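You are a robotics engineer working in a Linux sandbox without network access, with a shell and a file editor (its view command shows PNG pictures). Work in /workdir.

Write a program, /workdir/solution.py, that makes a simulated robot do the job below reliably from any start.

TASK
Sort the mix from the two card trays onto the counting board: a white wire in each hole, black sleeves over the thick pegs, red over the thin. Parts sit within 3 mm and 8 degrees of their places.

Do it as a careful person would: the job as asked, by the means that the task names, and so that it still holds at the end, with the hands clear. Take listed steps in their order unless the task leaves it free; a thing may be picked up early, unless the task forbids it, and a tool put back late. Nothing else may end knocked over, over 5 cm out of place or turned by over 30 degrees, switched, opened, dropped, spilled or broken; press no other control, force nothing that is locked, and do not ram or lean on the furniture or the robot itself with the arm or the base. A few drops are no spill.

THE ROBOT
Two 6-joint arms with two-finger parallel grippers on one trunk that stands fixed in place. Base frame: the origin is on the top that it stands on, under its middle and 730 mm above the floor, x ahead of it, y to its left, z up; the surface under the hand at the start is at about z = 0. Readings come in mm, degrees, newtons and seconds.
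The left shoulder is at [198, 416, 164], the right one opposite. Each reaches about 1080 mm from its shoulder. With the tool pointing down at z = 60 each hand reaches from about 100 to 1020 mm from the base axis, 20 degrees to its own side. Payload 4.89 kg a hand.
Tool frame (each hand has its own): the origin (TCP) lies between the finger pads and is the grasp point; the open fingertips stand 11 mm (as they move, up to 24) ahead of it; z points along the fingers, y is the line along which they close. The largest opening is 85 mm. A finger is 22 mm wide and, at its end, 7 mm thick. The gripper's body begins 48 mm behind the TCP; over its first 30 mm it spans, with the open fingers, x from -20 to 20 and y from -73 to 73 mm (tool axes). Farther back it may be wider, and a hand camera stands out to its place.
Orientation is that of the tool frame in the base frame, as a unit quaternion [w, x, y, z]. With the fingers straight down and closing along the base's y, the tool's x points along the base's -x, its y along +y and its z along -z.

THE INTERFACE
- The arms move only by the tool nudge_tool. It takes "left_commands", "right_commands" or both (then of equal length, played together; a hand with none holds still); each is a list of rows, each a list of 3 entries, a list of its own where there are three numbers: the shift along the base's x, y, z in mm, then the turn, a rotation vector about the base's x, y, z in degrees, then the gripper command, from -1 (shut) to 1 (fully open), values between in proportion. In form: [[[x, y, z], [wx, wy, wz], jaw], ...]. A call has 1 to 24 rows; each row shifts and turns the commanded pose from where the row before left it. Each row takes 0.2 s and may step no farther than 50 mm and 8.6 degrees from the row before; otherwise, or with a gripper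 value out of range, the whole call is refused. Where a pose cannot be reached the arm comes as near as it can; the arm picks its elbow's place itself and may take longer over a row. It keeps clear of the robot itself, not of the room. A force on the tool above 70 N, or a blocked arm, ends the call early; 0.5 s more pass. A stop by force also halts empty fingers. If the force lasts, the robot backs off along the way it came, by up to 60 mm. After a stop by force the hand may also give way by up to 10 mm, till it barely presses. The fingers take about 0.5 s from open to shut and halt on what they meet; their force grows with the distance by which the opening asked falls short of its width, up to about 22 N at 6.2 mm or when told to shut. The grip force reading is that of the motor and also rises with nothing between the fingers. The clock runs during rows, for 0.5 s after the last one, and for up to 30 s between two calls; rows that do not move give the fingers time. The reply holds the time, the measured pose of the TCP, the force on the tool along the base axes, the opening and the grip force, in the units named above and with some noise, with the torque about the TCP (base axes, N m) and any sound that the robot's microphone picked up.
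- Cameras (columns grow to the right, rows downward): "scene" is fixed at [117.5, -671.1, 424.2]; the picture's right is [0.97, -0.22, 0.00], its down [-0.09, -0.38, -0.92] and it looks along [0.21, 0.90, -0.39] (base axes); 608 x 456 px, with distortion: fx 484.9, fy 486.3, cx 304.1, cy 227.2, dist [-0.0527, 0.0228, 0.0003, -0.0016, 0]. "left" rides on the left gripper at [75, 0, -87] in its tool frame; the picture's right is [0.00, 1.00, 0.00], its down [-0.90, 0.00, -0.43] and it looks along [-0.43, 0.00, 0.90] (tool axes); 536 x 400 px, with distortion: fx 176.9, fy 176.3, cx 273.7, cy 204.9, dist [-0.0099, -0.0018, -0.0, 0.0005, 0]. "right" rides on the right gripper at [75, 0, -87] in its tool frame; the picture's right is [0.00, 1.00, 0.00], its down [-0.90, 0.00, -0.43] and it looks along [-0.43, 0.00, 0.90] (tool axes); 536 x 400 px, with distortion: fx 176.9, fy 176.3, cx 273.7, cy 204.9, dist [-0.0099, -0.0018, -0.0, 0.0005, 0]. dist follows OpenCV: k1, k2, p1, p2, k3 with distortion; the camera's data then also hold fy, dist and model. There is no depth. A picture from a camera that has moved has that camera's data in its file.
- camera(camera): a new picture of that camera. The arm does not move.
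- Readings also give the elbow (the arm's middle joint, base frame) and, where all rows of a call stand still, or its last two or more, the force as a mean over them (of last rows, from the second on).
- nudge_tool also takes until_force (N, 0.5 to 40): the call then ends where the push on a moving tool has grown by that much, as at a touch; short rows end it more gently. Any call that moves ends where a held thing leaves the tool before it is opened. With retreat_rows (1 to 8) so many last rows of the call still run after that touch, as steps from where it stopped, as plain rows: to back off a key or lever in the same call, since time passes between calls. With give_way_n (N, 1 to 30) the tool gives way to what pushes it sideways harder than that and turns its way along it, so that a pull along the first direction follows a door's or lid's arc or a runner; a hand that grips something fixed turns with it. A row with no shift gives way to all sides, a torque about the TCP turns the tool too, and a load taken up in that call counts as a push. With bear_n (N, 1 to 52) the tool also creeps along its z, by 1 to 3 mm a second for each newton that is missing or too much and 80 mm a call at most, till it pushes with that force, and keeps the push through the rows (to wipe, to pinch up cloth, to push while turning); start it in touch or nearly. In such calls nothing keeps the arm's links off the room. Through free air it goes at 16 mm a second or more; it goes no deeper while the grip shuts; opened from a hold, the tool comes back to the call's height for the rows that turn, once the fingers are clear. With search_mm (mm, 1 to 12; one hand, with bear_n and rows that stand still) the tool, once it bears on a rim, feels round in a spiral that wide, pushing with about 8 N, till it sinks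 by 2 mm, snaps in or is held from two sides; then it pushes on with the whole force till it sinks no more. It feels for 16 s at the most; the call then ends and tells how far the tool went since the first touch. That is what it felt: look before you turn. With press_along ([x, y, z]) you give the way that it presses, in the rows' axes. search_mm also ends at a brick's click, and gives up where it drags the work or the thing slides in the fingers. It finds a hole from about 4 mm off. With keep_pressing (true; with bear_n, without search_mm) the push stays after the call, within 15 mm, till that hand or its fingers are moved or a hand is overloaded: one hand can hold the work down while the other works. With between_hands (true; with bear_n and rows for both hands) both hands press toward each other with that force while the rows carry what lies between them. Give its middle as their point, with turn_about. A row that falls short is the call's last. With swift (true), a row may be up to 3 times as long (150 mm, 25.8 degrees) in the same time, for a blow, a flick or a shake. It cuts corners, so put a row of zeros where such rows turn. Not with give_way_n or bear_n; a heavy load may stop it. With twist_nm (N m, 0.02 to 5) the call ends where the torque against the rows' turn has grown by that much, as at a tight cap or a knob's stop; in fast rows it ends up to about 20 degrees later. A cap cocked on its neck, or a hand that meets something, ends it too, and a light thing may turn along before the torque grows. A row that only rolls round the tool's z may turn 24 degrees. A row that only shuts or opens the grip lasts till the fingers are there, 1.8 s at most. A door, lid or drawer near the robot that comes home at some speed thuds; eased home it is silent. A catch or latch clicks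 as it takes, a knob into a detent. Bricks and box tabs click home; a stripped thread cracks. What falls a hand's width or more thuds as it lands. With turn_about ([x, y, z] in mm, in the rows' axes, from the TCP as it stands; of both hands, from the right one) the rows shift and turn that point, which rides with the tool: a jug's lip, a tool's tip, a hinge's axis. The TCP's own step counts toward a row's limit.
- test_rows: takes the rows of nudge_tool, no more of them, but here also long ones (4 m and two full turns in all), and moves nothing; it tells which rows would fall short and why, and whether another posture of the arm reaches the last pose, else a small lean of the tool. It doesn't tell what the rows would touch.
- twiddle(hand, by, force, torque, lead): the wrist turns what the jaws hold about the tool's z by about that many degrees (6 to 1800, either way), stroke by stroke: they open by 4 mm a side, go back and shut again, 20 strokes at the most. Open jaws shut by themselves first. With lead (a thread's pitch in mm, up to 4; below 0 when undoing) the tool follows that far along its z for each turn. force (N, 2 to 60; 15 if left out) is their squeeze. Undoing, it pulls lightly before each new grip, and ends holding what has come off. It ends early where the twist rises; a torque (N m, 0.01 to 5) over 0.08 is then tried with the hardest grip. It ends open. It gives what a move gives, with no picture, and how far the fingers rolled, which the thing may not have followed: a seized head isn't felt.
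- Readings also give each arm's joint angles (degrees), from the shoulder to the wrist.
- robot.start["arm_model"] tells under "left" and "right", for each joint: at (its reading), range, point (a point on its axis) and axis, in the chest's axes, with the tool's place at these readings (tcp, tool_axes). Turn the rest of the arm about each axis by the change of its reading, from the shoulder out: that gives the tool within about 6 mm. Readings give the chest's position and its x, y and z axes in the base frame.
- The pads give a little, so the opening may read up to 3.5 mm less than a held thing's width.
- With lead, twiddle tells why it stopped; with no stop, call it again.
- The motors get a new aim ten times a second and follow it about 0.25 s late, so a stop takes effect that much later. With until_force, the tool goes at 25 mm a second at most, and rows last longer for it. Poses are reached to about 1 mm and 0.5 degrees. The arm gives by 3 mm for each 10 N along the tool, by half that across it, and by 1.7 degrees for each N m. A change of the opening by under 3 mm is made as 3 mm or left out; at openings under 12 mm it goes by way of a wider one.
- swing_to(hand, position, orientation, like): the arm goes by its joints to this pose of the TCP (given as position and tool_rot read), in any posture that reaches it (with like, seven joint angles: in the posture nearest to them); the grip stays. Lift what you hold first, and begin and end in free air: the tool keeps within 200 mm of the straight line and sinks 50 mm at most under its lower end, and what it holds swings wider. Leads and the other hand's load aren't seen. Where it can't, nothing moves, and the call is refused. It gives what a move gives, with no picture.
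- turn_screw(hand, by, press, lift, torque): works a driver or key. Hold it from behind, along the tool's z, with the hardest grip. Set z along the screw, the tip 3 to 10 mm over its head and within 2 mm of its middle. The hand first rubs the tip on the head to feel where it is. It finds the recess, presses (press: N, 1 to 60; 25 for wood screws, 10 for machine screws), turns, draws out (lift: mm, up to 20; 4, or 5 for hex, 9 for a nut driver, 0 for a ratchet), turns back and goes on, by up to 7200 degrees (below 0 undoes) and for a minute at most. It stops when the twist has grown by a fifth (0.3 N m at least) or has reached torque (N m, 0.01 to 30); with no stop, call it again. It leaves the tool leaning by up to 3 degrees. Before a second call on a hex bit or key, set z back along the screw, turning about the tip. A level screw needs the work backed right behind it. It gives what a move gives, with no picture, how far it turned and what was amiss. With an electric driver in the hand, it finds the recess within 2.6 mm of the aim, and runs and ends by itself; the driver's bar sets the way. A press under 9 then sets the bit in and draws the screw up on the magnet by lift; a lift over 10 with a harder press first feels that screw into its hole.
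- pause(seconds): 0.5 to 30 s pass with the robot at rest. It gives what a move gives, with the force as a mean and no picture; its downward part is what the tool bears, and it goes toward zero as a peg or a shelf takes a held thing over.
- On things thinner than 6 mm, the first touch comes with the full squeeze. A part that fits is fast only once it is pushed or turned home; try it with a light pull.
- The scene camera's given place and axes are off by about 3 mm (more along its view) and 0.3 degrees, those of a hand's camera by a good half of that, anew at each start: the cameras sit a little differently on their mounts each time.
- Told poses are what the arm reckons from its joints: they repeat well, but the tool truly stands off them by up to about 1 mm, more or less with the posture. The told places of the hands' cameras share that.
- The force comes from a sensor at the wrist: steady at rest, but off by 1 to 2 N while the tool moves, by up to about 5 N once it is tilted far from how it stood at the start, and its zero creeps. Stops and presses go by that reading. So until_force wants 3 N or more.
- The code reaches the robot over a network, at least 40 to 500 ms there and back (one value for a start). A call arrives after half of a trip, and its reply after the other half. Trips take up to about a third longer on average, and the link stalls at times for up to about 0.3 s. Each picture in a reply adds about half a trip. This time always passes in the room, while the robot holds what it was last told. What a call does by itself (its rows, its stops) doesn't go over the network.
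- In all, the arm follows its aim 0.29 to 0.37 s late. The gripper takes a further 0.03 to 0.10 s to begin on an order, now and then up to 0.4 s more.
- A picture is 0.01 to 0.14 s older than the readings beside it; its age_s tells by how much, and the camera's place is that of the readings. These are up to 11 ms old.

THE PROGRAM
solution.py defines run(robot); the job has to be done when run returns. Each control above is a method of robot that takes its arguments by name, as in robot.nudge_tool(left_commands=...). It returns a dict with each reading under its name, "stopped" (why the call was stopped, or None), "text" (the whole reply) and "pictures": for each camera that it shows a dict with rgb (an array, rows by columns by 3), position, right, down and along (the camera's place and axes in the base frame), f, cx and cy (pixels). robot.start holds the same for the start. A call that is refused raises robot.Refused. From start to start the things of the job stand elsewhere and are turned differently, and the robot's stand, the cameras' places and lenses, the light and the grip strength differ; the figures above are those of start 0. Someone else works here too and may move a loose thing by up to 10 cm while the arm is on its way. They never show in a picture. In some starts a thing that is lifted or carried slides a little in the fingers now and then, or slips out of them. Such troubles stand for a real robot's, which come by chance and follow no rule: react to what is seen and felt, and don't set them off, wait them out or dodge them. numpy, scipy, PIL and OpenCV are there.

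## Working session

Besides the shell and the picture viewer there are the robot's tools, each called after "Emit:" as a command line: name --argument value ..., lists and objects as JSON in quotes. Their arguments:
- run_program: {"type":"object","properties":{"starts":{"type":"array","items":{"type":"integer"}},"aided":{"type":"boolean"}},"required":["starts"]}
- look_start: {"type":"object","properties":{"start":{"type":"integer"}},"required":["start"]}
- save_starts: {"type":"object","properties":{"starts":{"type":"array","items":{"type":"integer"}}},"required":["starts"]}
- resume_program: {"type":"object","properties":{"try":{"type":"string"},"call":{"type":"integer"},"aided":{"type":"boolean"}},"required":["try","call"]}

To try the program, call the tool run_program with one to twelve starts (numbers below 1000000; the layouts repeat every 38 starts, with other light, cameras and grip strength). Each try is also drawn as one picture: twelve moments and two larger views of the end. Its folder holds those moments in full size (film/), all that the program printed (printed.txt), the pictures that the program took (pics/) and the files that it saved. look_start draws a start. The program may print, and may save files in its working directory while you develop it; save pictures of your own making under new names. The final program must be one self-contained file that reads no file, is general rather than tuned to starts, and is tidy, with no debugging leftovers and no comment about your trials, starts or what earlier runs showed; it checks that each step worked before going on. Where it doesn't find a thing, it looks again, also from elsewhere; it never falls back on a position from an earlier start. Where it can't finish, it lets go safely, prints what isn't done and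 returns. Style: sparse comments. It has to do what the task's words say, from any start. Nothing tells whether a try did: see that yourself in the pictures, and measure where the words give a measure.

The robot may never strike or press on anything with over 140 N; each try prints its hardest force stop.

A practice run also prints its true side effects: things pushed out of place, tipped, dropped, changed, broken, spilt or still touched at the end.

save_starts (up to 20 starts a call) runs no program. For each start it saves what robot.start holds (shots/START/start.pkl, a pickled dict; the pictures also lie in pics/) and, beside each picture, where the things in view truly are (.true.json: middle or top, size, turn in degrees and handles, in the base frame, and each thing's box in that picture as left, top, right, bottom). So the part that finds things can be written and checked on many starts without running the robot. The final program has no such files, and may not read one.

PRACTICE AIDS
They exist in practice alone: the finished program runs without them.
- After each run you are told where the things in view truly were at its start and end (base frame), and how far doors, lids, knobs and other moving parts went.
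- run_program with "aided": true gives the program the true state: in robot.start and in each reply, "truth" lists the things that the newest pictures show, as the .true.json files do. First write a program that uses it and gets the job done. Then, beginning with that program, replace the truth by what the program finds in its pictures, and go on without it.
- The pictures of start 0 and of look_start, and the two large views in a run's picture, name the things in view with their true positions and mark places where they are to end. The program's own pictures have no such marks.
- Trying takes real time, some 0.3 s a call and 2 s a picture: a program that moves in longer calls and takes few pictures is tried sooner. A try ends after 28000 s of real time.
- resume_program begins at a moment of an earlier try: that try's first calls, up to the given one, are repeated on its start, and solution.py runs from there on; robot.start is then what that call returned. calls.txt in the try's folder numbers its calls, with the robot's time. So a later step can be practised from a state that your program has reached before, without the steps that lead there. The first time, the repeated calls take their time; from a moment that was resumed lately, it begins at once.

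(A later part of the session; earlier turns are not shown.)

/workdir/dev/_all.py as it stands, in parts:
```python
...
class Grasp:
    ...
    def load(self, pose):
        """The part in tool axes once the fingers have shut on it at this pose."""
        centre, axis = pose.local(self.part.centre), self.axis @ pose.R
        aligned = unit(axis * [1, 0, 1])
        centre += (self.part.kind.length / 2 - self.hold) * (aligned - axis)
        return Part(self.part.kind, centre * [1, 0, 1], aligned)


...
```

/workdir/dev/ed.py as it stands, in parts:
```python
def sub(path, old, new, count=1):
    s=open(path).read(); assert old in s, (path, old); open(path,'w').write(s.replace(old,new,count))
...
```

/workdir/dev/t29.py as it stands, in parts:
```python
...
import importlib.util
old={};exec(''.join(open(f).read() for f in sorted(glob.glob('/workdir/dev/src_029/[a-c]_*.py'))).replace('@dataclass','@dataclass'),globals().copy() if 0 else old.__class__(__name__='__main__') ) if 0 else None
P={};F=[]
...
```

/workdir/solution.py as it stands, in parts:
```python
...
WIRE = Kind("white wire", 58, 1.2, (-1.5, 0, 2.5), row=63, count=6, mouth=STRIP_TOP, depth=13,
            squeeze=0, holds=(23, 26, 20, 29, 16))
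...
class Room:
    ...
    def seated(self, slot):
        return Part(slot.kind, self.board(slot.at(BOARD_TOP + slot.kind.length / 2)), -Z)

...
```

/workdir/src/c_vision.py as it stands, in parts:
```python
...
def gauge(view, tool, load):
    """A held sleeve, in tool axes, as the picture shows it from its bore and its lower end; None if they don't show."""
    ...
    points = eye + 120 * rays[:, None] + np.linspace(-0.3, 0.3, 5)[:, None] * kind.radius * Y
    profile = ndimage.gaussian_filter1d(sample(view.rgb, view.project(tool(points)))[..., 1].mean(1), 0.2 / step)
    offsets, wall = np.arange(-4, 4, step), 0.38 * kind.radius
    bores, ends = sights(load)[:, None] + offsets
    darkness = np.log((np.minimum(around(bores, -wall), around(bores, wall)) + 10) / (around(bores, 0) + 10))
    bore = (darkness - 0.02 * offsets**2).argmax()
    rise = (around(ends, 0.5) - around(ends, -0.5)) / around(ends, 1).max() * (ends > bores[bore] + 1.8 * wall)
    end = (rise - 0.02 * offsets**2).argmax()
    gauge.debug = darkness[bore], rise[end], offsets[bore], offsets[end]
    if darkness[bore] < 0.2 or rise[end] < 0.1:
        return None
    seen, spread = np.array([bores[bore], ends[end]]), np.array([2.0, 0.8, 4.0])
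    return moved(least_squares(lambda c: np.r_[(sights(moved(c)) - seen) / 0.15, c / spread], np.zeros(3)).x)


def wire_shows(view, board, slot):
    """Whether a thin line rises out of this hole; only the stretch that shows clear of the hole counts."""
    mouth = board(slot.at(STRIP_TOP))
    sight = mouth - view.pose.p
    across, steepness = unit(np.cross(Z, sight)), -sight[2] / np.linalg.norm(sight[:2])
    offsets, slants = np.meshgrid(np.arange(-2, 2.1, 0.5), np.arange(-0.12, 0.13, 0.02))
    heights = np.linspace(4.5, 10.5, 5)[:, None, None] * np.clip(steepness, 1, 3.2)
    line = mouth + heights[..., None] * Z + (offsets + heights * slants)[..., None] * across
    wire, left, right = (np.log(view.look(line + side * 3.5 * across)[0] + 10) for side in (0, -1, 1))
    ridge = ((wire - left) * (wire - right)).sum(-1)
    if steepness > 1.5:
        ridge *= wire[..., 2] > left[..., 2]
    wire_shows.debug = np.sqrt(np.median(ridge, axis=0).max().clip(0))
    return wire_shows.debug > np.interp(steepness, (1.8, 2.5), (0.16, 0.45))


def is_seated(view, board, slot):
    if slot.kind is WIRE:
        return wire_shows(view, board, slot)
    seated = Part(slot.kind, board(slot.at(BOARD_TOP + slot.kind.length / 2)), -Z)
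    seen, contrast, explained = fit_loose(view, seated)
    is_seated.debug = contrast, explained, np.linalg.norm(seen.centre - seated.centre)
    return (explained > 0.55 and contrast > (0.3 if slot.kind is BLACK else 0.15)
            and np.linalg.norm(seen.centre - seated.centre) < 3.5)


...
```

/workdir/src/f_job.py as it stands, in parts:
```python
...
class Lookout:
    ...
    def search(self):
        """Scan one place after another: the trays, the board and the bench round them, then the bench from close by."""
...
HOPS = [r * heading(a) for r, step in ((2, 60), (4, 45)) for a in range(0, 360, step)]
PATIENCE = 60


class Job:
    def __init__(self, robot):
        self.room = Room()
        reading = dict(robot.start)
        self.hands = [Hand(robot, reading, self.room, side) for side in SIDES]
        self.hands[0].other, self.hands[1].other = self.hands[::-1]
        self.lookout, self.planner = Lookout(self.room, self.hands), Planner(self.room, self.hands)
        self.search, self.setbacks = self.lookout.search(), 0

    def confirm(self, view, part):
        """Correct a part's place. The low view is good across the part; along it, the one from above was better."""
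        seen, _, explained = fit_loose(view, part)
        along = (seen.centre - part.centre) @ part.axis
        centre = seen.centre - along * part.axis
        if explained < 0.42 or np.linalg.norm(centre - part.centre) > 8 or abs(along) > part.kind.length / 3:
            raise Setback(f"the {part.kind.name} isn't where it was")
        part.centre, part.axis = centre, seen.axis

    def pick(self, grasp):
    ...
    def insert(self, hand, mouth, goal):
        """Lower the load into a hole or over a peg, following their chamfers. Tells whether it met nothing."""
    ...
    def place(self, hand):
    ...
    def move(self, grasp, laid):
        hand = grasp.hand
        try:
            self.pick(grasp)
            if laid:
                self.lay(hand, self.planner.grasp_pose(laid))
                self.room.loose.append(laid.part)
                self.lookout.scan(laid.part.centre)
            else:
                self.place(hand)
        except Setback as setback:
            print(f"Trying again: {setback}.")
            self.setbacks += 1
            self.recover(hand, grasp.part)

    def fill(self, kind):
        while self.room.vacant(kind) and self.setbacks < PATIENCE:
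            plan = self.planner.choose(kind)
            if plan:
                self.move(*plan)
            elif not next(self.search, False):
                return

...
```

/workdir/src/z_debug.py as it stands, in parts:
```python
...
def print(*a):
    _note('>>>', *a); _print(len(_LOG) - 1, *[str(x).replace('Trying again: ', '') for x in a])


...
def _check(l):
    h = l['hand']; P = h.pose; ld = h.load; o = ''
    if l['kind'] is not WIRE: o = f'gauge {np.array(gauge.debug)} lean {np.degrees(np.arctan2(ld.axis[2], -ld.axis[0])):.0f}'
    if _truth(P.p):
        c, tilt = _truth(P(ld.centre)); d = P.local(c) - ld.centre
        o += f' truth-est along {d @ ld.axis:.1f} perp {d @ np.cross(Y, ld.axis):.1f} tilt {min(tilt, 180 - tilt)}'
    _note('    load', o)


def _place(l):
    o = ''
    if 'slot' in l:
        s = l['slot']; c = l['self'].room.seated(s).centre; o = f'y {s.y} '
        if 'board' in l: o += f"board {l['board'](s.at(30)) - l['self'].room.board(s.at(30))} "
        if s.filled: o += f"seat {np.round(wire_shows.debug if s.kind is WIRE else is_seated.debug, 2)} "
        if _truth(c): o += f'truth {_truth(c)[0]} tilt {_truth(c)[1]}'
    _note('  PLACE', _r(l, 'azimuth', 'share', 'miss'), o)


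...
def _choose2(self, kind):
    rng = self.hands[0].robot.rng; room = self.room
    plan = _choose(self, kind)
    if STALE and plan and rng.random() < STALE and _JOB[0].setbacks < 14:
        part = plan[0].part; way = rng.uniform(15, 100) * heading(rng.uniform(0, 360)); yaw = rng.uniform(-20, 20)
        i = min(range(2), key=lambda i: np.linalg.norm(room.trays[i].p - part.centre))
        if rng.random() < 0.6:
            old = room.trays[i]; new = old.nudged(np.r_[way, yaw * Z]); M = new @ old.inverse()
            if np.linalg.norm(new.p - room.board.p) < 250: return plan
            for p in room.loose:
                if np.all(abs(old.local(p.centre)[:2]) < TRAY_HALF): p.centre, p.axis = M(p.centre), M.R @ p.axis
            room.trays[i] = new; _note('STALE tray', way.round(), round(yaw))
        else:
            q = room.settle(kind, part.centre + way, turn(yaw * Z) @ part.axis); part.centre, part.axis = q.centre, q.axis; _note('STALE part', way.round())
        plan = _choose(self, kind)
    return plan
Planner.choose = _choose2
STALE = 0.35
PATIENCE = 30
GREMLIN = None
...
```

View /workdir/runs/037_start9205/film.png

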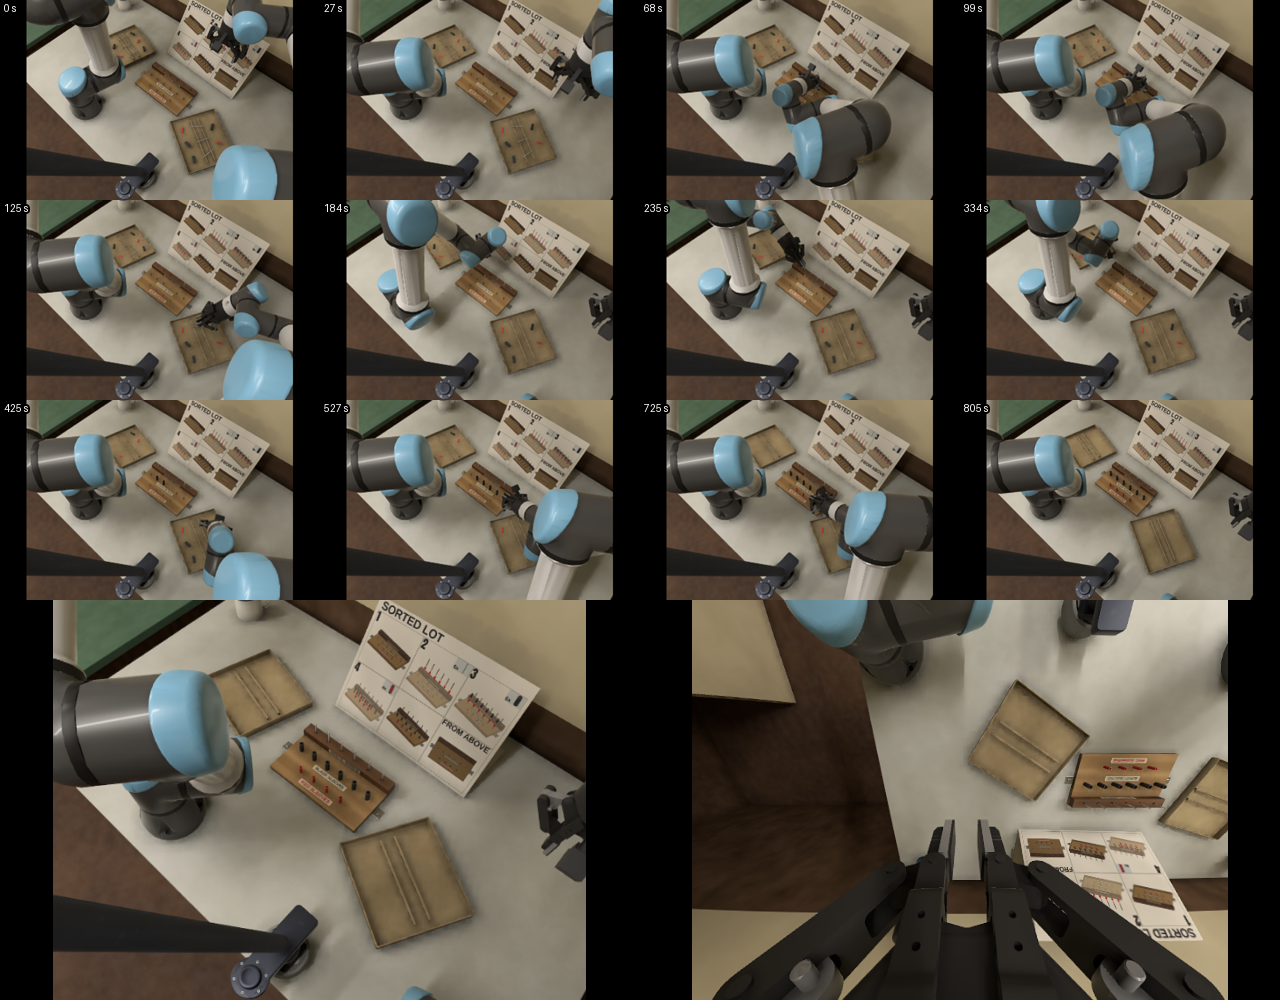

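```bash
cd /workdir; grep -h ' ins ' runs/03[4567]*/notes.txt | awk '{print $4, substr($(NF-4)$(NF-3)$(NF-2),1,0)}' | sort | uniq -c; grep -h -B2 -A1 -E ' ins ([2-9]|1[0-9]) ' runs/03[4567]*/notes.txt runs/02[79]*/notes.txt | cut -c1-170 | head -30; python3 - <<'EOF'
import pickle,os,collections
C=collections.Counter()
for run in sorted(r for r in os.listdir('/workdir/runs') if r[:3] in('034','035','036','037')):
    L,V=pickle.load(open(f'/workdir/runs/{run}/log.pkl','rb'))
    for i,(n,kw,o,st) in enumerate(L):
        s=o.get('stopped')
        if s and 'force' not in s: print(run,i,st[0][0],s,o['left_gripper_width'],o['right_gripper_width'])
        for l in o.get('text','').split('\n'):
            if 'sound' in l or 'heard' in l or 'thud' in l: C[l[:80]]+=1
print(C)
EOF
```

```text
    665 0 
      7 1 
      1 2 
[120 228s] PICK r white [ 281. -145.   13.] az -170 lean 28 hold 26 w 2.4/24.3 error=0.0 along 0.0 side 0.0
[125 244s]     load 
[144 273s]     ins 2 push=[-1.3  2.1  3.6] depth 10.6/9.8 end [1.43 2.01]
[145 273s]     load 
034_start19375 205 pick stopped in row 4 (left hand): the held thing left the tool; the commanded pose is now the measured one 10.8 10.8
035_start22844 305 insert stopped in row 16 (right hand): the held thing left the tool; the commanded pose is now the measured one 19.6 10.4
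035_start22911 166 insert stopped in row 3 (left hand): the held thing left the tool; the commanded pose is now the measured one 10.4 10.8
035_start22953 306 pick stopped in row 4 (right hand): the held thing left the tool; the commanded pose is now the measured one 19.6 10.9
035_start23199 268 pick stopped in row 4 (right hand): the held thing left the tool; the commanded pose is now the measured one 20.4 12.3
036_start26644 208 pick stopped in row 4 (left hand): the held thing left the tool; the commanded pose is now the measured one 10.8 10.8
036_start26644 256 pick stopped in row 4 (left hand): the held thing left the tool; the commanded pose is now the measured one 10.8 10.8
036_start26711 211 pick stopped in row 4 (left hand): the held thing left the tool; the commanded pose is now the measured one 11.2 10.8
037_start9203 234 pick stopped in row 4 (right hand): the held thing left the tool; the commanded pose is now the measured one 20.1 10.8
037_start9203 321 pick stopped in row 4 (left hand): the held thing left the tool; the commanded pose is now the measured one 13.6 20.5
Counter()
```

```bash
cd /workdir; cp -r src dev/src_037; cd src; cat > ../dev/e1.py <<'EOF'
import sys; sys.path.insert(0,'/workdir/dev')
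from ed import *
sub('c_vision.py',"    gauge.debug = darkness[bore], rise[end], offsets[bore], offsets[end]\n","")
sub('c_vision.py','''    wire_shows.debug = np.sqrt(np.median(ridge, axis=0).max().clip(0))
    return wire_shows.debug > np.interp(steepness, (1.8, 2.5), (0.16, 0.45))''','''    return np.median(ridge, axis=0).max() > np.interp(steepness, (1.8, 2.5), (0.16, 0.45)) ** 2''')
sub('c_vision.py',"    is_seated.debug = contrast, explained, np.linalg.norm(seen.centre - seated.centre)\n","")
sub('f_job.py','''"""Correct a part's place. The low view is good across the part; along it, the one from above was better."""''','''"""Check that a part is still there, and correct its direction and its place across that."""''')
sub('f_job.py',"PATIENCE = 60\n","MOST_MOVES = 80\n")
sub('f_job.py',"self.search, self.setbacks = self.lookout.search(), 0","self.search, self.moves = self.lookout.search(), 0")
sub('f_job.py',"            self.setbacks += 1\n","")
sub('f_job.py','''        hand = grasp.hand
        try:
            self.pick(grasp)''','''        hand = grasp.hand
        self.moves += 1
        try:
            self.pick(grasp)''')
sub('f_job.py',"self.setbacks < PATIENCE","self.moves < MOST_MOVES")
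sub('z_debug.py',"_JOB[0].setbacks < 14","_JOB[0].moves < 30")
sub('z_debug.py',"STALE = 0.35\nPATIENCE = 30","STALE = 0\nMOST_MOVES = 50")
sub('z_debug.py',"gauge {np.array(gauge.debug)} ","")
sub('z_debug.py','''        if s.filled: o += f"seat {np.round(wire_shows.debug if s.kind is WIRE else is_seated.debug, 2)} "\n''',"")
EOF
python3 ../dev/e1.py; cd ..; dev/build.sh final; grep -n -i 'debug\|truth\|pickle\|open(' solution.py; awk 'length>120{print FILENAME": "FNR": "length}' solution.py; python3 - <<'EOF'
import ast,re,collections
src=open('/workdir/solution.py').read();t=ast.parse(src)
names=collections.Counter(re.findall(r'[A-Za-z_]\w*',src))
defs=set()
for n in ast.walk(t):
    if isinstance(n,(ast.FunctionDef,ast.ClassDef)): defs.add(n.name)
    if isinstance(n,ast.Name) and isinstance(n.ctx,ast.Store): defs.add(n.id)
    if isinstance(n,ast.alias): defs.add(n.asname or n.name)
    if isinstance(n,ast.Attribute) and isinstance(n.ctx,ast.Store): defs.add(n.attr)
print([d for d in defs if names[d]<2])
for f in ast.walk(t):
    if isinstance(f,ast.FunctionDef):
        st={n.id for n in ast.walk(f) if isinstance(n,ast.Name) and isinstance(n.ctx,ast.Store)}|{a.arg for a in f.args.args}
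        ld={n.id for n in ast.walk(f) if isinstance(n,ast.Name) and isinstance(n.ctx,ast.Load)}
        u=st-ld-{'_','self'}
        if u: print(f.name,u)
EOF
grep -n '#' solution.py | cut -c1-150
```

```text
1640 solution.py
solution.py: 755: 121
solution.py: 1539: 122
['__call__', '__matmul__', 'run']
71:# ---------------------------------------------------------------- arm model
154:# ---------------------------------------------------------------- the things
168:    tint: tuple     # colour weights under which it stands out from card and wood
169:    row: float      # of its places, in board axes
171:    mouth: float    # height of the hole's rim or the peg's tip
172:    depth: float    # how far past that to put it before letting go
173:    squeeze: float  # opening to ask for when holding it
174:    holds: tuple    # distances from its upper end at which to take it
208:# ---------------------------------------------------------------- vision
210:# Outlines of the gripper in a hand camera's picture (right half, as slopes from the optical axis).
683:# ---------------------------------------------------------------- the room and ways through it
929:# ---------------------------------------------------------------- moving a hand
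1100:# ---------------------------------------------------------------- finding things
1240:# ---------------------------------------------------------------- choosing grasps
1250:    sign: int       # which end of the part is to go down
1251:    lean: float     # of the fingers, from square to the part
1253:    hold: float     # of the pads' lowest point from the other end
1352:        # Each hand fills its share of a row from the middle outward, so that it needn't reach over parts.
1410:# ---------------------------------------------------------------- the job
```

```bash
cd /workdir; wc -l solution.py; awk 'length>120{print FILENAME":"FNR": "$0}' solution.py src/*.py; cat dev/build.sh; cat dev/e1.py | head -30; cat dev/ed.py 2>/dev/null | head -40
```

```text
1640 solution.py
solution.py:755:         heights = ((abs(x) < BOARD_HALF[0]) & (abs(y) < BOARD_HALF[1])) * np.where(x > STRIP_FRONT, STRIP_TOP, BOARD_TOP)
solution.py:1539:         if hand.play(line(hand.pose, planner.place_pose(board, slot, hand.load, azimuth, kind.mouth + 4), 5), 1, guard=5):
src/d_room.py:75:         heights = ((abs(x) < BOARD_HALF[0]) & (abs(y) < BOARD_HALF[1])) * np.where(x > STRIP_FRONT, STRIP_TOP, BOARD_TOP)
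src/f_job.py:442:         if hand.play(line(hand.pose, planner.place_pose(board, slot, hand.load, azimuth, kind.mouth + 4), 5), 1, guard=5):
src/z_debug.py:20:                 if isinstance(f.f_locals.get('self'), (Job, Lookout, Planner)): st.append((f.f_code.co_name, f.f_lineno))
src/z_debug.py:25:                 if h.load and len(rows) > 8 and s.drops[h.load.kind.name[0]] < GREMLIN[h.load.kind.name[0]] and s.rng.random() < 0.6:
src/z_debug.py:32:                     _LOG.append((name, kw, out, st)); _note('GREMLIN', h.load.kind.name, out[key[:-8] + 'position'], out['stopped'])
src/z_debug.py:67:     _VIEWS.append(dict(call=len(_LOG) - 1, side=self.side, fn=f.f_code.co_name, line=f.f_lineno, tool=(self.pose.p, self.pose.R), mount=(self.mount.p, self.mount.R),
src/z_debug.py:68:                        balance=self.balance, width=self.width, board=(b.p, b.R), trays=[(t.p, t.R) for t in self.room.trays], filled=[s.filled for s in self.room.slots], card=self.room.card and (self.room.card[0].p, self.room.card[0].R, self.room.card[1]), held=self.load is not None, **keep))
src/z_debug.py:96:     return ' '.join(f'{k}={np.round(l[k], 2) if not isinstance(l[k], (bool, str, type(None))) else l[k]}' for k in keys if k in l)
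src/z_debug.py:101:     _note('PICK', h.side[0], g.part.kind.name[:5], g.part.centre.round(), f'az {g.azimuth:.0f} lean {g.lean} hold {g.hold} w {h.width}/{h.reading[h.side + "_grip_force"]}', _r(l, 'explained', 'error'), f'along {d @ g.axis:.1f} side {d @ np.cross(Z, g.axis):.1f}')
src/z_debug.py:131:     _note('    ins', l['attempt'], _r(l, 'push'), f"depth {l['depth']():.1f}/{l['goal']:.1f}", 'end', (l['hand'].pose(l['tip']) - l['mouth'])[:2])
src/z_debug.py:136:     _note('SCAN', l['point'].round(), [sum(p.kind is k for p in room.loose) for k in KINDS], [(p.kind.name[0], *p.centre.round().astype(int).tolist(), 'up' * bool(p.standing)) for p in room.loose if np.linalg.norm((p.centre - l['point'])[:2]) < 250 and not any(np.linalg.norm(p.centre - c) < 4 for c in _SEEN)] if len(_LOG) > 40 else '')
src/z_debug.py:143:     _note('SURVEY', room.board.p, round(azimuth_of(room.board.R[:, 0]), 1), _r(l, 'share'), room.card and (room.card[0].p, round(azimuth_of(room.card[0].R[:, 0])), room.card[1]), [h.mount.p for h in l['self'].hands])
src/z_debug.py:146: for _n, _f in (('pick', _pick), ('place', _place), ('scan', _scan), ('insert', _insert), ('survey', _survey), ('check_load', _check), ('inspect', _inspect), ('lay', _lay)): _traced(_n, _f)
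src/z_debug.py:163:             q = room.settle(kind, part.centre + way, turn(yaw * Z) @ part.axis); part.centre, part.axis = q.centre, q.axis; _note('STALE part', way.round())
src/z_debug.py:178:         _pk.dump([(m, _LOG[m['call']][2]['pictures'][m['side']], _LOG[m['call']][2].get('truth')) for m in _VIEWS], open('views.pkl', 'wb'))
src/z_debug.py:179:         _pk.dump(([(n, kw, {k: x for k, x in o.items() if k != 'pictures'}, st) for n, kw, o, st in _LOG], _VIEWS), open('log.pkl', 'wb'))
#!/bin/sh
# build.sh [final]
cd /workdir
if [ "$1" = final ]; then cat src/[a-y]_*.py > solution.py; else cat src/[a-z]_*.py > solution.py; fi
python -m py_compile solution.py && wc -l solution.py
import sys; sys.path.insert(0,'/workdir/dev')
from ed import *
sub('c_vision.py',"    gauge.debug = darkness[bore], rise[end], offsets[bore], offsets[end]\n","")
sub('c_vision.py','''    wire_shows.debug = np.sqrt(np.median(ridge, axis=0).max().clip(0))
    return wire_shows.debug > np.interp(steepness, (1.8, 2.5), (0.16, 0.45))''','''    return np.median(ridge, axis=0).max() > np.interp(steepness, (1.8, 2.5), (0.16, 0.45)) ** 2''')
sub('c_vision.py',"    is_seated.debug = contrast, explained, np.linalg.norm(seen.centre - seated.centre)\n","")
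sub('f_job.py','''"""Correct a part's place. The low view is good across the part; along it, the one from above was better."""''','''"""Check that a part is still there, and correct its direction and its place across that."""''')
sub('f_job.py',"PATIENCE = 60\n","MOST_MOVES = 80\n")
sub('f_job.py',"self.search, self.setbacks = self.lookout.search(), 0","self.search, self.moves = self.lookout.search(), 0")
sub('f_job.py',"            self.setbacks += 1\n","")
sub('f_job.py','''        hand = grasp.hand
        try:
            self.pick(grasp)''','''        hand = grasp.hand
        self.moves += 1
        try:
            self.pick(grasp)''')
sub('f_job.py',"self.setbacks < PATIENCE","self.moves < MOST_MOVES")
sub('z_debug.py',"_JOB[0].setbacks < 14","_JOB[0].moves < 30")
sub('z_debug.py',"STALE = 0.35\nPATIENCE = 30","STALE = 0\nMOST_MOVES = 50")
sub('z_debug.py',"gauge {np.array(gauge.debug)} ","")
sub('z_debug.py','''        if s.filled: o += f"seat {np.round(wire_shows.debug if s.kind is WIRE else is_seated.debug, 2)} "\n''',"")
def sub(path, old, new, count=1):
    s=open(path).read(); assert old in s, (path, old); open(path,'w').write(s.replace(old,new,count))
def between(path, a, b, new):
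    s=open(path).read(); i=s.index(a); j=s.index(b,i) if b else len(s); open(path,'w').write(s[:i]+new+s[j:])
```

```bash
cd /workdir; sed -n 1,420p solution.py
```

```text
"""Sort wires and sleeves from two card trays onto the counting board."""
from contextlib import suppress
from dataclasses import dataclass, replace
from itertools import islice, product

import cv2
import numpy as np
from scipy import ndimage
from scipy.optimize import least_squares
from scipy.spatial.transform import Rotation
from scipy.special import ndtr

X, Y, Z = np.eye(3)
SIDES = ("left", "right")


def turn(vector):
    return Rotation.from_rotvec(vector, degrees=True).as_matrix()


def turn_between(old, new):
    return Rotation.from_matrix(new @ np.swapaxes(old, -1, -2)).as_rotvec(degrees=True)


def unit(v):
    return v / np.linalg.norm(v, axis=-1, keepdims=True)


def heading(azimuth):
    return turn(azimuth * Z)[:, 0]


def azimuth_of(v):
    return np.degrees(np.arctan2(v[1], v[0]))


def leaning(azimuth, lean):
    """Tool axes with the fingers leaning toward azimuth; lean > 0 puts the camera underneath."""
    return turn(azimuth * Z) @ turn(-lean * Y) @ np.diag([-1.0, 1.0, -1.0])


@dataclass
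class Pose:
    p: np.ndarray
    R: np.ndarray

    def __call__(self, points):
        return np.asarray(points, float) @ self.R.T + self.p

    def local(self, points):
        return (np.asarray(points, float) - self.p) @ self.R

    def moved(self, shift):
        return Pose(self.p + shift, self.R)

    def __matmul__(self, other):
        return Pose(self(other.p), self.R @ other.R)

    def inverse(self):
        return Pose(-self.p @ self.R, self.R.T)

    def nudged(self, change):
        """Shifted by change[:3] and turned about its own origin by change[3:]."""
        return Pose(self.p + change[:3], turn(change[3:]) @ self.R)


def flat(x, y, yaw, z=0.0):
    return Pose(np.array([x, y, z], float), turn(yaw * Z))


# ---------------------------------------------------------------- arm model

SHOULDER = np.array([60.0, -420.0, 164.0])
MIRROR = {"right": np.array([1.0, 1.0, 1.0]), "left": np.array([1.0, -1.0, 1.0])}
UPPER_ARM, FOREARM, WRIST_SIDE, WRIST_LINK, HAND = 425.0, 392.0, 134.0, 100.0, 242.0
JOINT_RANGE = np.radians([[-160, -50, 15, -55, 20, -171], [160, 100, 157.5, 235, 160, 171]])
PAD_CORNERS = np.array([[11.0, 0, 24], [-11, 0, 24], [-11, 0, -13]])


def inverse(side, pose):
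    """Joint angles (elbow up) of a tool pose, or None if it is out of reach."""
    m = MIRROR[side]
    x, z = pose.R[:, 0] * m, pose.R[:, 2] * m
    wrist = pose.p * m - HAND * z - SHOULDER
    radius = np.hypot(*wrist[:2])
    if radius <= WRIST_SIDE:
        return None
    pan = np.arctan2(wrist[1], wrist[0]) - np.arcsin(WRIST_SIDE / radius)
    out, across = np.array([[np.cos(pan), np.sin(pan), 0], [-np.sin(pan), np.cos(pan), 0]])
    pitch = np.arctan2(-z @ out, -z[2])
    link = out * np.cos(pitch) - Z * np.sin(pitch)
    a, b = (wrist - WRIST_LINK * link) @ np.array([out, Z]).T
    cosine = (a * a + b * b - UPPER_ARM**2 - FOREARM**2) / (2 * UPPER_ARM * FOREARM)
    if abs(cosine) >= 1:
        return None
    elbow = np.arccos(cosine)
    lift = np.arctan2(a, b) - np.arctan2(FOREARM * np.sin(elbow), UPPER_ARM + FOREARM * cosine)
    roll = np.arctan2(-x @ np.cross(z, link), -x @ link)
    return np.array([pan, lift, elbow, lift + elbow - pitch, np.arccos(z @ across), roll])


def in_range(q):
    return q is not None and bool(np.all((q > JOINT_RANGE[0]) & (q < JOINT_RANGE[1])))


def forward(side, q):
    """For rows of joint angles: tool places, tool axes and the centres of the arm's spheres."""
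    q = np.atleast_2d(q).T[..., None]
    out = np.cos(q[0]) * X + np.sin(q[0]) * Y
    across = np.cos(q[0]) * Y - np.sin(q[0]) * X
    pitch = q[1] + q[2] - q[3]
    shoulder = SHOULDER + 0 * out
    elbow = shoulder + UPPER_ARM * (np.sin(q[1]) * out + np.cos(q[1]) * Z)
    end = elbow + FOREARM * (np.sin(q[1] + q[2]) * out + np.cos(q[1] + q[2]) * Z)
    link = np.cos(pitch) * out - np.sin(pitch) * Z
    z = np.cos(q[4]) * across - np.sin(q[4]) * (np.cos(pitch) * Z + np.sin(pitch) * out)
    x = -np.cos(q[5]) * link - np.sin(q[5]) * np.cross(z, link)
    bend = end + WRIST_SIDE * across
    wrist = bend + WRIST_LINK * link
    tubes = [(shoulder - 140 * Z, shoulder + 20 * Z),
             (shoulder + 38 * across, shoulder + 158 * across),
             (shoulder + 138 * across, elbow + 138 * across),
             (elbow + 27 * across, elbow + 147 * across),
             (elbow + 7 * across, end + 7 * across),
             (end - 13 * across, bend),
             (bend - 10 * link, wrist + 10 * link),
             (wrist - 20 * z, wrist + 110 * z)]
    m = MIRROR[side]
    centres = np.concatenate([np.linspace(a, b, n, axis=1) for (a, b), n in zip(tubes, TUBE_COUNTS)], 1)
    return (wrist + HAND * z) * m, np.stack([x * m, np.cross(z * m, x * m), z * m], -1), centres * m


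TUBE_COUNTS = [5, 4, 12, 4, 14, 5, 5, 6]
TUBE_RADII = np.repeat([65.0, 60, 52, 56, 40, 41, 41, 41], TUBE_COUNTS)
TUBE_MARGINS = np.repeat([15.0, 15, 18, 18, 32, 26, 10, 10], TUBE_COUNTS)
TUBE = np.repeat(np.arange(8), TUBE_COUNTS)


def hand_spheres(width):
    """Spheres (x, y, z, radius) that cover the nearly shut gripper and its camera, in tool axes."""
    half = width / 2
    finger = [(x, half + y, z, 0.5) for y in (0.5, 6.5) for x, z in
              [(x, 23.5) for x in np.linspace(-10.5, 10.5, 8)]
              + [(x, z) for x in (-10.5, 10.5) for z in (20, 16, 11, 5, -2, -10)]]
    finger += [(x, half + 9, z, 4) for x in (-7, 0, 7) for z in (16, 10, 3, -5)]
    finger += [(x, half + y, -20, 9) for x in (-6, 6) for y in (9, 22)]
    finger += [(x, half + 10, z, 9) for x in (-11, 11) for z in (-36, -50, -65, -80)]
    finger += [(0, y, z, 14) for y, z in ((half + 28, -34), (half / 2 + 38, -47), (half / 2 + 48, -62), (40, -80))]
    body = [(0, 0, -70, 22), (0, 0, -105, 40), (-42, -9, -95, 17), (-42, 9, -95, 17), (-42, 0, -110, 22),
            (82, 0, -98, 22), (60, 0, -112, 12), (45, 0, -122, 12)]
    return np.array(finger + [(x, -y, z, r) for x, y, z, r in finger] + body, float)


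# ---------------------------------------------------------------- the things

BOARD_HALF, BOARD_TOP, STRIP_FRONT, STRIP_TOP = np.array([77.0, 135.0]), 14.0, 49.0, 34.0
LABELS = [(-66.0, -52.0), (-14.0, 0.0)]
TRAY_HALF, TRAY_FLOOR, TRAY_RIM = np.array([108.0, 117.5]), 4.0, 20.0
RAIL_OFFSET, RAIL_HALF, RAIL_TOP = 17.0, np.array([3.0, 100.0]), 12.0
CARD_WIDTH, CARD_DEPTH, CARD_HEIGHT, CARD_LEAN = 420.0, 193.0, 265.0, 28.0


@dataclass(frozen=True)
class Kind:
    name: str
    length: float
    radius: float
    tint: tuple     # colour weights under which it stands out from card and wood
    row: float      # of its places, in board axes
    count: int
    mouth: float    # height of the hole's rim or the peg's tip
    depth: float    # how far past that to put it before letting go
    squeeze: float  # opening to ask for when holding it
    holds: tuple    # distances from its upper end at which to take it

    @property
    def opening(self):
        return 2 * self.radius + 8.5


WIRE = Kind("white wire", 58, 1.2, (-1.5, 0, 2.5), row=63, count=6, mouth=STRIP_TOP, depth=13,
            squeeze=0, holds=(23, 26, 20, 29, 16))
BLACK = Kind("black sleeve", 29, 5.75, (-1.2, 0, 0.6), row=9, count=6, mouth=34.5, depth=9, squeeze=10, holds=(9,))
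RED = Kind("red sleeve", 23, 3.75, (1, -1.6, 0.6), row=-41, count=4, mouth=30, depth=9, squeeze=0, holds=(5,))
KINDS = (WIRE, BLACK, RED)


@dataclass(eq=False)
class Part:
    kind: Kind
    centre: np.ndarray
    axis: np.ndarray

    @property
    def tip(self):
        return self.centre + self.axis * self.kind.length / 2

    @property
    def standing(self):
        return abs(self.axis[2]) > 0.9

    @property
    def faint(self):
        """Whether this is a wire on the white bench."""
        return self.kind is WIRE and self.centre[2] < 2


# ---------------------------------------------------------------- vision

# Outlines of the gripper in a hand camera's picture (right half, as slopes from the optical axis).
SHUT_OUTLINE = np.array([(0, 0.35), (0, 0.06), (0.12, 0.06), (0.26, 0.26), (1.35, 0.92), (1.35, 1.3)])
OPEN_OUTLINE = np.array([(0.3, 0.6), (0.3, 0.1), (0.54, 0.1), (0.7, 0.35), (1.6, 0.9), (1.6, 1.3)])
BORDER = 40


class View:
    """A picture, white-balanced, with the pose of the camera that took it."""

    def __init__(self, picture, pose, opening, balance=1.0):
        self.rgb = (picture["rgb"] * balance).astype(np.float32)
        self.pose = pose
        self.focal = np.array([picture["f"], picture.get("fy", picture["f"])])
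        self.middle = np.array([picture["cx"], picture["cy"]]) - 0.5
        self.distortion = picture.get("dist", np.zeros(5))
        half = OPEN_OUTLINE if opening > 70 else SHUT_OUTLINE + [max(opening - 3, 0) / 270, 0]
        outline = np.r_[half, half[::-1] * [-1, 1]] * self.focal + self.middle
        self.free = cv2.fillPoly(np.ones(self.rgb.shape[:2], np.float32), [outline.astype(np.int32)], 0)

    def hide(self, spheres):
        """Leave out the pixels that these spheres cover."""
        rows, columns = self.free.shape
        slopes = (level_grid((2, 2), (columns, rows), 0, 4)[..., :2] - self.middle) / self.focal
        rays = unit(np.dstack([slopes, np.ones(slopes.shape[:2])]))
        centres = self.pose.local(spheres[:, :3])
        tangent = np.sqrt(np.maximum((centres**2).sum(1) - (spheres[:, 3] + 10) ** 2, 1))
        covered = (rays @ centres.T > tangent).any(2).T
        self.free[cv2.resize(np.uint8(covered), (columns, rows), interpolation=cv2.INTER_NEAREST) > 0] = 0

    def project(self, points):
        c = self.pose.local(points)
        depth = np.maximum(c[..., 2], 1e-3)
        x, y = np.clip(c[..., 0] / depth, -2.2, 2.2), np.clip(c[..., 1] / depth, -2.2, 2.2)
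        k1, k2, p1, p2, k3 = self.distortion
        r2 = x * x + y * y
        gain = 1 + r2 * (k1 + r2 * (k2 + r2 * k3))
        bent = [x * gain + 2 * p1 * x * y + p2 * (r2 + 2 * x * x), y * gain + 2 * p2 * x * y + p1 * (r2 + 2 * y * y)]
        return np.stack(bent, -1) * self.focal + self.middle

    def sees(self, points):
        return sample(self.free, self.project(points)) > 0.99

    def look(self, points):
        """Colours at these points, and which of them are in the picture and clear of the gripper."""
        pixels = self.project(points)
        return sample(self.rgb, pixels), sample(self.free, pixels) > 0.99


def sample(image, pixels):
    grid = np.asarray(pixels, np.float32).reshape(-1, pixels.shape[-2] if pixels.ndim > 1 else 1, 2)
    values = cv2.remap(image, grid, None, cv2.INTER_LINEAR)
    return values.reshape(pixels.shape[:-1] + image.shape[2:])


def level_grid(low, high, height, step):
    x, y = np.meshgrid(np.arange(low[0], high[0], step), np.arange(low[1], high[1], step), indexing="ij")
    return np.stack([x, y, np.full(x.shape, float(height))], -1)


def white_balance(views):
    """Gains that make the bench top grey."""
    grid = level_grid((100, -300), (550, 700), 0, 10)
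    colours = np.concatenate([rgb[seen] for rgb, seen in (view.look(grid) for view in views)])
    colours = colours[(colours[:, 2] > np.median(colours[:, 2])) & (colours.max(1) < 252)]
    tint = np.median(colours / colours.mean(1, keepdims=True), axis=0)
    return 1 / tint


def edge_points(edges, spacing):
    """Points along edges (start, end, way to the bright side), with those directions."""
    rows = []
    for start, end, bright in np.array(edges, float):
        length = np.linalg.norm(end - start)
        margin = min(2.5, 0.25 * length) / length
        for share in np.linspace(margin, 1 - margin, max(3, int(length / spacing))):
            rows.append((start + share * (end - start), (end - start) / length, bright))
    return np.array(rows).transpose(1, 0, 2)


def brightness(rgb):
    return rgb[..., 1:].mean(-1)


def paleness(rgb):
    return 200 * rgb[..., 2] / (rgb[..., 0] + 5)


def find_edges(view, shade, points, along, bright, reach):
    """The strongest step to bright across each edge point: pixel, normal and whether one was found."""
    pixels = view.project(points)
    tangent = unit(view.project(points + 0.1 * along) - pixels + 1e-9)
    normal = tangent[:, ::-1] * [1, -1]
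    normal *= np.sign(((view.project(points + 0.1 * bright) - pixels) * normal).sum(1, keepdims=True))
    steps = np.arange(-reach - 0.75, reach + 0.8, 0.25)
    grey = shade(view.rgb)
    probes = (pixels[:, None, None] + steps[:, None, None] * normal[:, None, None]
              + np.array([[-1], [0], [1]]) * tangent[:, None, None])
    profile = ndimage.map_coordinates(grey, [probes[..., 1], probes[..., 0]], mode="nearest").mean(2)
    slope = profile[:, 6:] - profile[:, :-6]
    best = slope.argmax(1)
    found = (best > 0) & (best < slope.shape[1] - 1) & (slope.max(1) > 0.07 * profile.max(1) + 2)
    best = best.clip(1, slope.shape[1] - 2)
    before, peak, after = (slope[np.arange(len(best)), best + k] for k in (-1, 0, 1))
    offset = steps[best + 3] + 0.125 * (before - after) / np.minimum(before - 2 * peak + after, -1e-6)
    return pixels + offset[:, None] * normal, normal, found


def fit_edges(sightings, pose, spread, reaches, shade=brightness, masked=True):
    """Move a rigid thing until its edges (in its own axes, per view) meet those in the pictures.

    Returns the new pose and the share of edge points that agree with it."""
    change = np.zeros(6)
    for reach in reaches:
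        now = pose.nudged(change)
        matches, tried = [], 0
        for view, (points, along, bright) in sightings:
            pixels, normal, found = find_edges(view, shade, now(points), along @ now.R.T, bright @ now.R.T, reach)
            seen = view.sees(now(points)) | (not masked)
            tried += seen.sum()
            matches.append((view, points[found & seen], pixels[found & seen], normal[found & seen]))

        def misses(change):
            moved = pose.nudged(change)
            return np.concatenate([((v.project(moved(p)) - px) * n).sum(1) for v, p, px, n in matches])

        def cost(change):
            miss = misses(change) / (0.15 * reach)
            return np.r_[np.sign(miss) * np.sqrt(np.log1p(miss**2)), change / spread]

        change = least_squares(cost, change, x_scale=spread, max_nfev=15).x
    return pose.nudged(change), (np.abs(misses(change)) < 0.6).sum() / max(tried, 30)


def calibrate(views, opening):
    """The camera's pose in tool axes, from where the open fingertips show (views in tool axes)."""
    near, far, edges = 8.9, -10.5, []
    for s in (-1, 1):
        y = s * opening / 2
        edges += [((near, y + s, 0), (near, y + 6 * s, 0), Z), ((near, y, 0), (far, y, 0), Z),
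                  ((far, y, 0), (far, y, -14), -s * Y)]
    sightings = [(view, edge_points(edges, 1.5)) for view in views]
    tips, spread, fits = 11.0 * Z, np.array([2, 2, 3, 0.02, 0.02, 0.02]), []
    for guess in product((0, 3, -3), (0, 3, -3), (0, 5, -5)):
        fits.append(fit_edges(sightings, Pose(tips + guess, np.eye(3)), spread, (5, 2.5, 1.5, 1.5), masked=False))
        if fits[-1][1] > 0.9:
            break
    seen, share = max(fits, key=lambda fit: fit[1])
    return views[0].pose.moved(tips - seen.p), share


def box_outline(eye, low, high, sides):
    """Top edges of a box that stand against a brighter ground, as seen from eye."""
    edges = []
    for axis, sign in sides:
        start, end = np.array([low[0], low[1], high[2]], float), np.array(high, float)
        start[axis] = end[axis] = (high if sign > 0 else low)[axis]
        if sign * (eye[axis] - start[axis]) > 0:
            start[2] = end[2] = low[2]
        edges.append((start, end, sign * np.eye(3)[axis]))
    return edges


def tray_edges(eye):
    sides = [(0, -1), (0, 1), (1, -1), (1, 1)]
    return edge_points(box_outline(eye, [*-TRAY_HALF, 0], [*TRAY_HALF, TRAY_RIM], sides), 6)


def board_edges(eye):
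    (x, y), top = BOARD_HALF, BOARD_TOP
    outline = box_outline(eye, [-x, -y, 0], [STRIP_FRONT - 25, y, top], [(0, -1), (1, -1), (1, 1)])
    outline += box_outline(eye, [STRIP_FRONT, -y, 0], [x, y, STRIP_TOP], [(0, 1), (1, -1), (1, 1)])
    edges = [edge for edge in outline if edge[0][2] > 0]
    edges += box_outline(eye, [STRIP_FRONT, -y, top], [x, y, STRIP_TOP], [(0, -1)])
    panels = [[(a, -50, top), (b, -50, top), (b, 50, top), (a, 50, top)] for a, b in LABELS]
    if STRIP_FRONT - eye[0] > 0.25 * eye[2]:
        panels.append([(STRIP_FRONT, s, z) for s, z in ((-50, 17), (-50, 31), (50, 31), (50, 17))])
    for corners in np.array(panels, float):
        for a, b in zip(corners, np.roll(corners, 1, 0)):
            edges.append((a, b, unit(corners.mean(0) - (a + b) / 2)))
    return edge_points(edges, 4)


def fit_board(views, pose, spread, reaches):
    return fit_edges([(v, board_edges(pose.local(v.pose.p))) for v in views], pose, np.array(spread), reaches)


def refit_board(view, pose):
    return fit_board([view], pose, [2, 2, 2, 0.3, 0.3, 0.3], (4, 2, 1.5))


def fit_tray(views, pose):
    sightings = [(v, tray_edges(pose.local(v.pose.p))) for v in views]
    return fit_edges(sightings, pose, np.array([6, 6, 0.01, 0.01, 0.01, 3]), (4, 2.5, 2), paleness)


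def board_tints(x, y):
    tints = np.zeros(x.shape + (2,), np.float32)
    on = (abs(x) < BOARD_HALF[0]) & (abs(y) < BOARD_HALF[1])
    tints[on] = 0.27, 0.12
    tints[on & (x > STRIP_FRONT)] = 0.30, 0.22
    for a, b in LABELS:
        tints[(x > a) & (x < b) & (abs(y) < 50)] = 0.1, 0.05
    return tints, (abs(x) < BOARD_HALF[0] + 16) & (abs(y) < BOARD_HALF[1] + 16)


def tray_tints(x, y):
    on = (abs(x) < TRAY_HALF[0]) & (abs(y) < TRAY_HALF[1])
    return on[..., None] * np.float32([0.18, 0.06]), (abs(x) < TRAY_HALF[0] + 16) & (abs(y) < TRAY_HALF[1] + 16)


def match_tints(views, template, yaws, count):
```

```bash
cd /workdir; sed -n 68,82p src/d_room.py; sed -n 425,470p src/f_job.py
```

```text
    def vacant(self, kind):
        return [slot for slot in self.slots if slot.kind is kind and not slot.filled]

    def heights(self, points):
        """Of the board, the trays or the bench under these points."""
        x, y, _ = self.board.local(points).T
        heights = ((abs(x) < BOARD_HALF[0]) & (abs(y) < BOARD_HALF[1])) * np.where(x > STRIP_FRONT, STRIP_TOP, BOARD_TOP)
        for tray in self.trays:
            x, y, _ = abs(tray.local(points)).T
            outside = np.maximum(x - TRAY_HALF[0], y - TRAY_HALF[1])
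            rail = (abs(x - RAIL_OFFSET) < RAIL_HALF[0]) & (y < RAIL_HALF[1])
            heights = np.select([outside > 0, outside > -2, rail], [heights, TRAY_RIM, RAIL_TOP], TRAY_FLOOR)
        return heights

            self.check_load(hand, view)
            board, share = refit_board(view, room.board)
            if share < 0.4:
                slot.misses += 1
                raise Setback("the board isn't where it was")
            if planner.placing_gap(hand, slot, hand.load, azimuth)[0] > -1:
                return slot, azimuth, board
            hand.shift(15 * Z)
        raise Setback(f"no way to a place for the {kind.name}")

    def place(self, hand):
        planner, kind = self.planner, hand.load.kind
        slot, azimuth, board = self.approach(hand)
        slot.misses += 1
        goal = kind.mouth - planner.release_height(slot, hand.load)
        if goal < 6:
            raise Setback(f"the {kind.name} sits badly in the fingers")
        if hand.play(line(hand.pose, planner.place_pose(board, slot, hand.load, azimuth, kind.mouth + 4), 5), 1, guard=5):
            raise Setback(f"the {kind.name} met something")
        mouth = board(slot.at(kind.mouth))
        smooth = False
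        with suppress(Slip):
            smooth = self.insert(hand, mouth, goal)
        if kind is BLACK or not smooth:
            self.check_load(hand, hand.look())
        miss = hand.pose(hand.load.tip) - mouth
        if miss[2] > -3 or kind is not WIRE and np.linalg.norm(miss[:2]) > 0.4 * kind.radius + 1.5:
            raise Setback(f"the {kind.name} isn't in its place")
        hand.let_go()
        slot.filled = True
        hand.play(planner.retreat(hand.pose), rest=2)
        view = hand.look()
        if not is_seated(view, refit_board(view, board)[0], slot):
            self.lookout.inspect()
        if not slot.filled:
            raise Setback(f"the {kind.name} doesn't show in its place")

    def recover(self, hand, part):
        """Lay down what the hand still holds, get clear and look at how things stand."""
        where = hand.pose.p
        for _ in range(5):
            with suppress(Setback):
                if hand.load and not hand.holds(hand.load.kind):
                    hand.load, where = None, hand.pose.p
                if hand.pose.p[2] < self.room.ground(hand.pose.p) + 50:
                    hand.shift(30 * Z, step=6)
```

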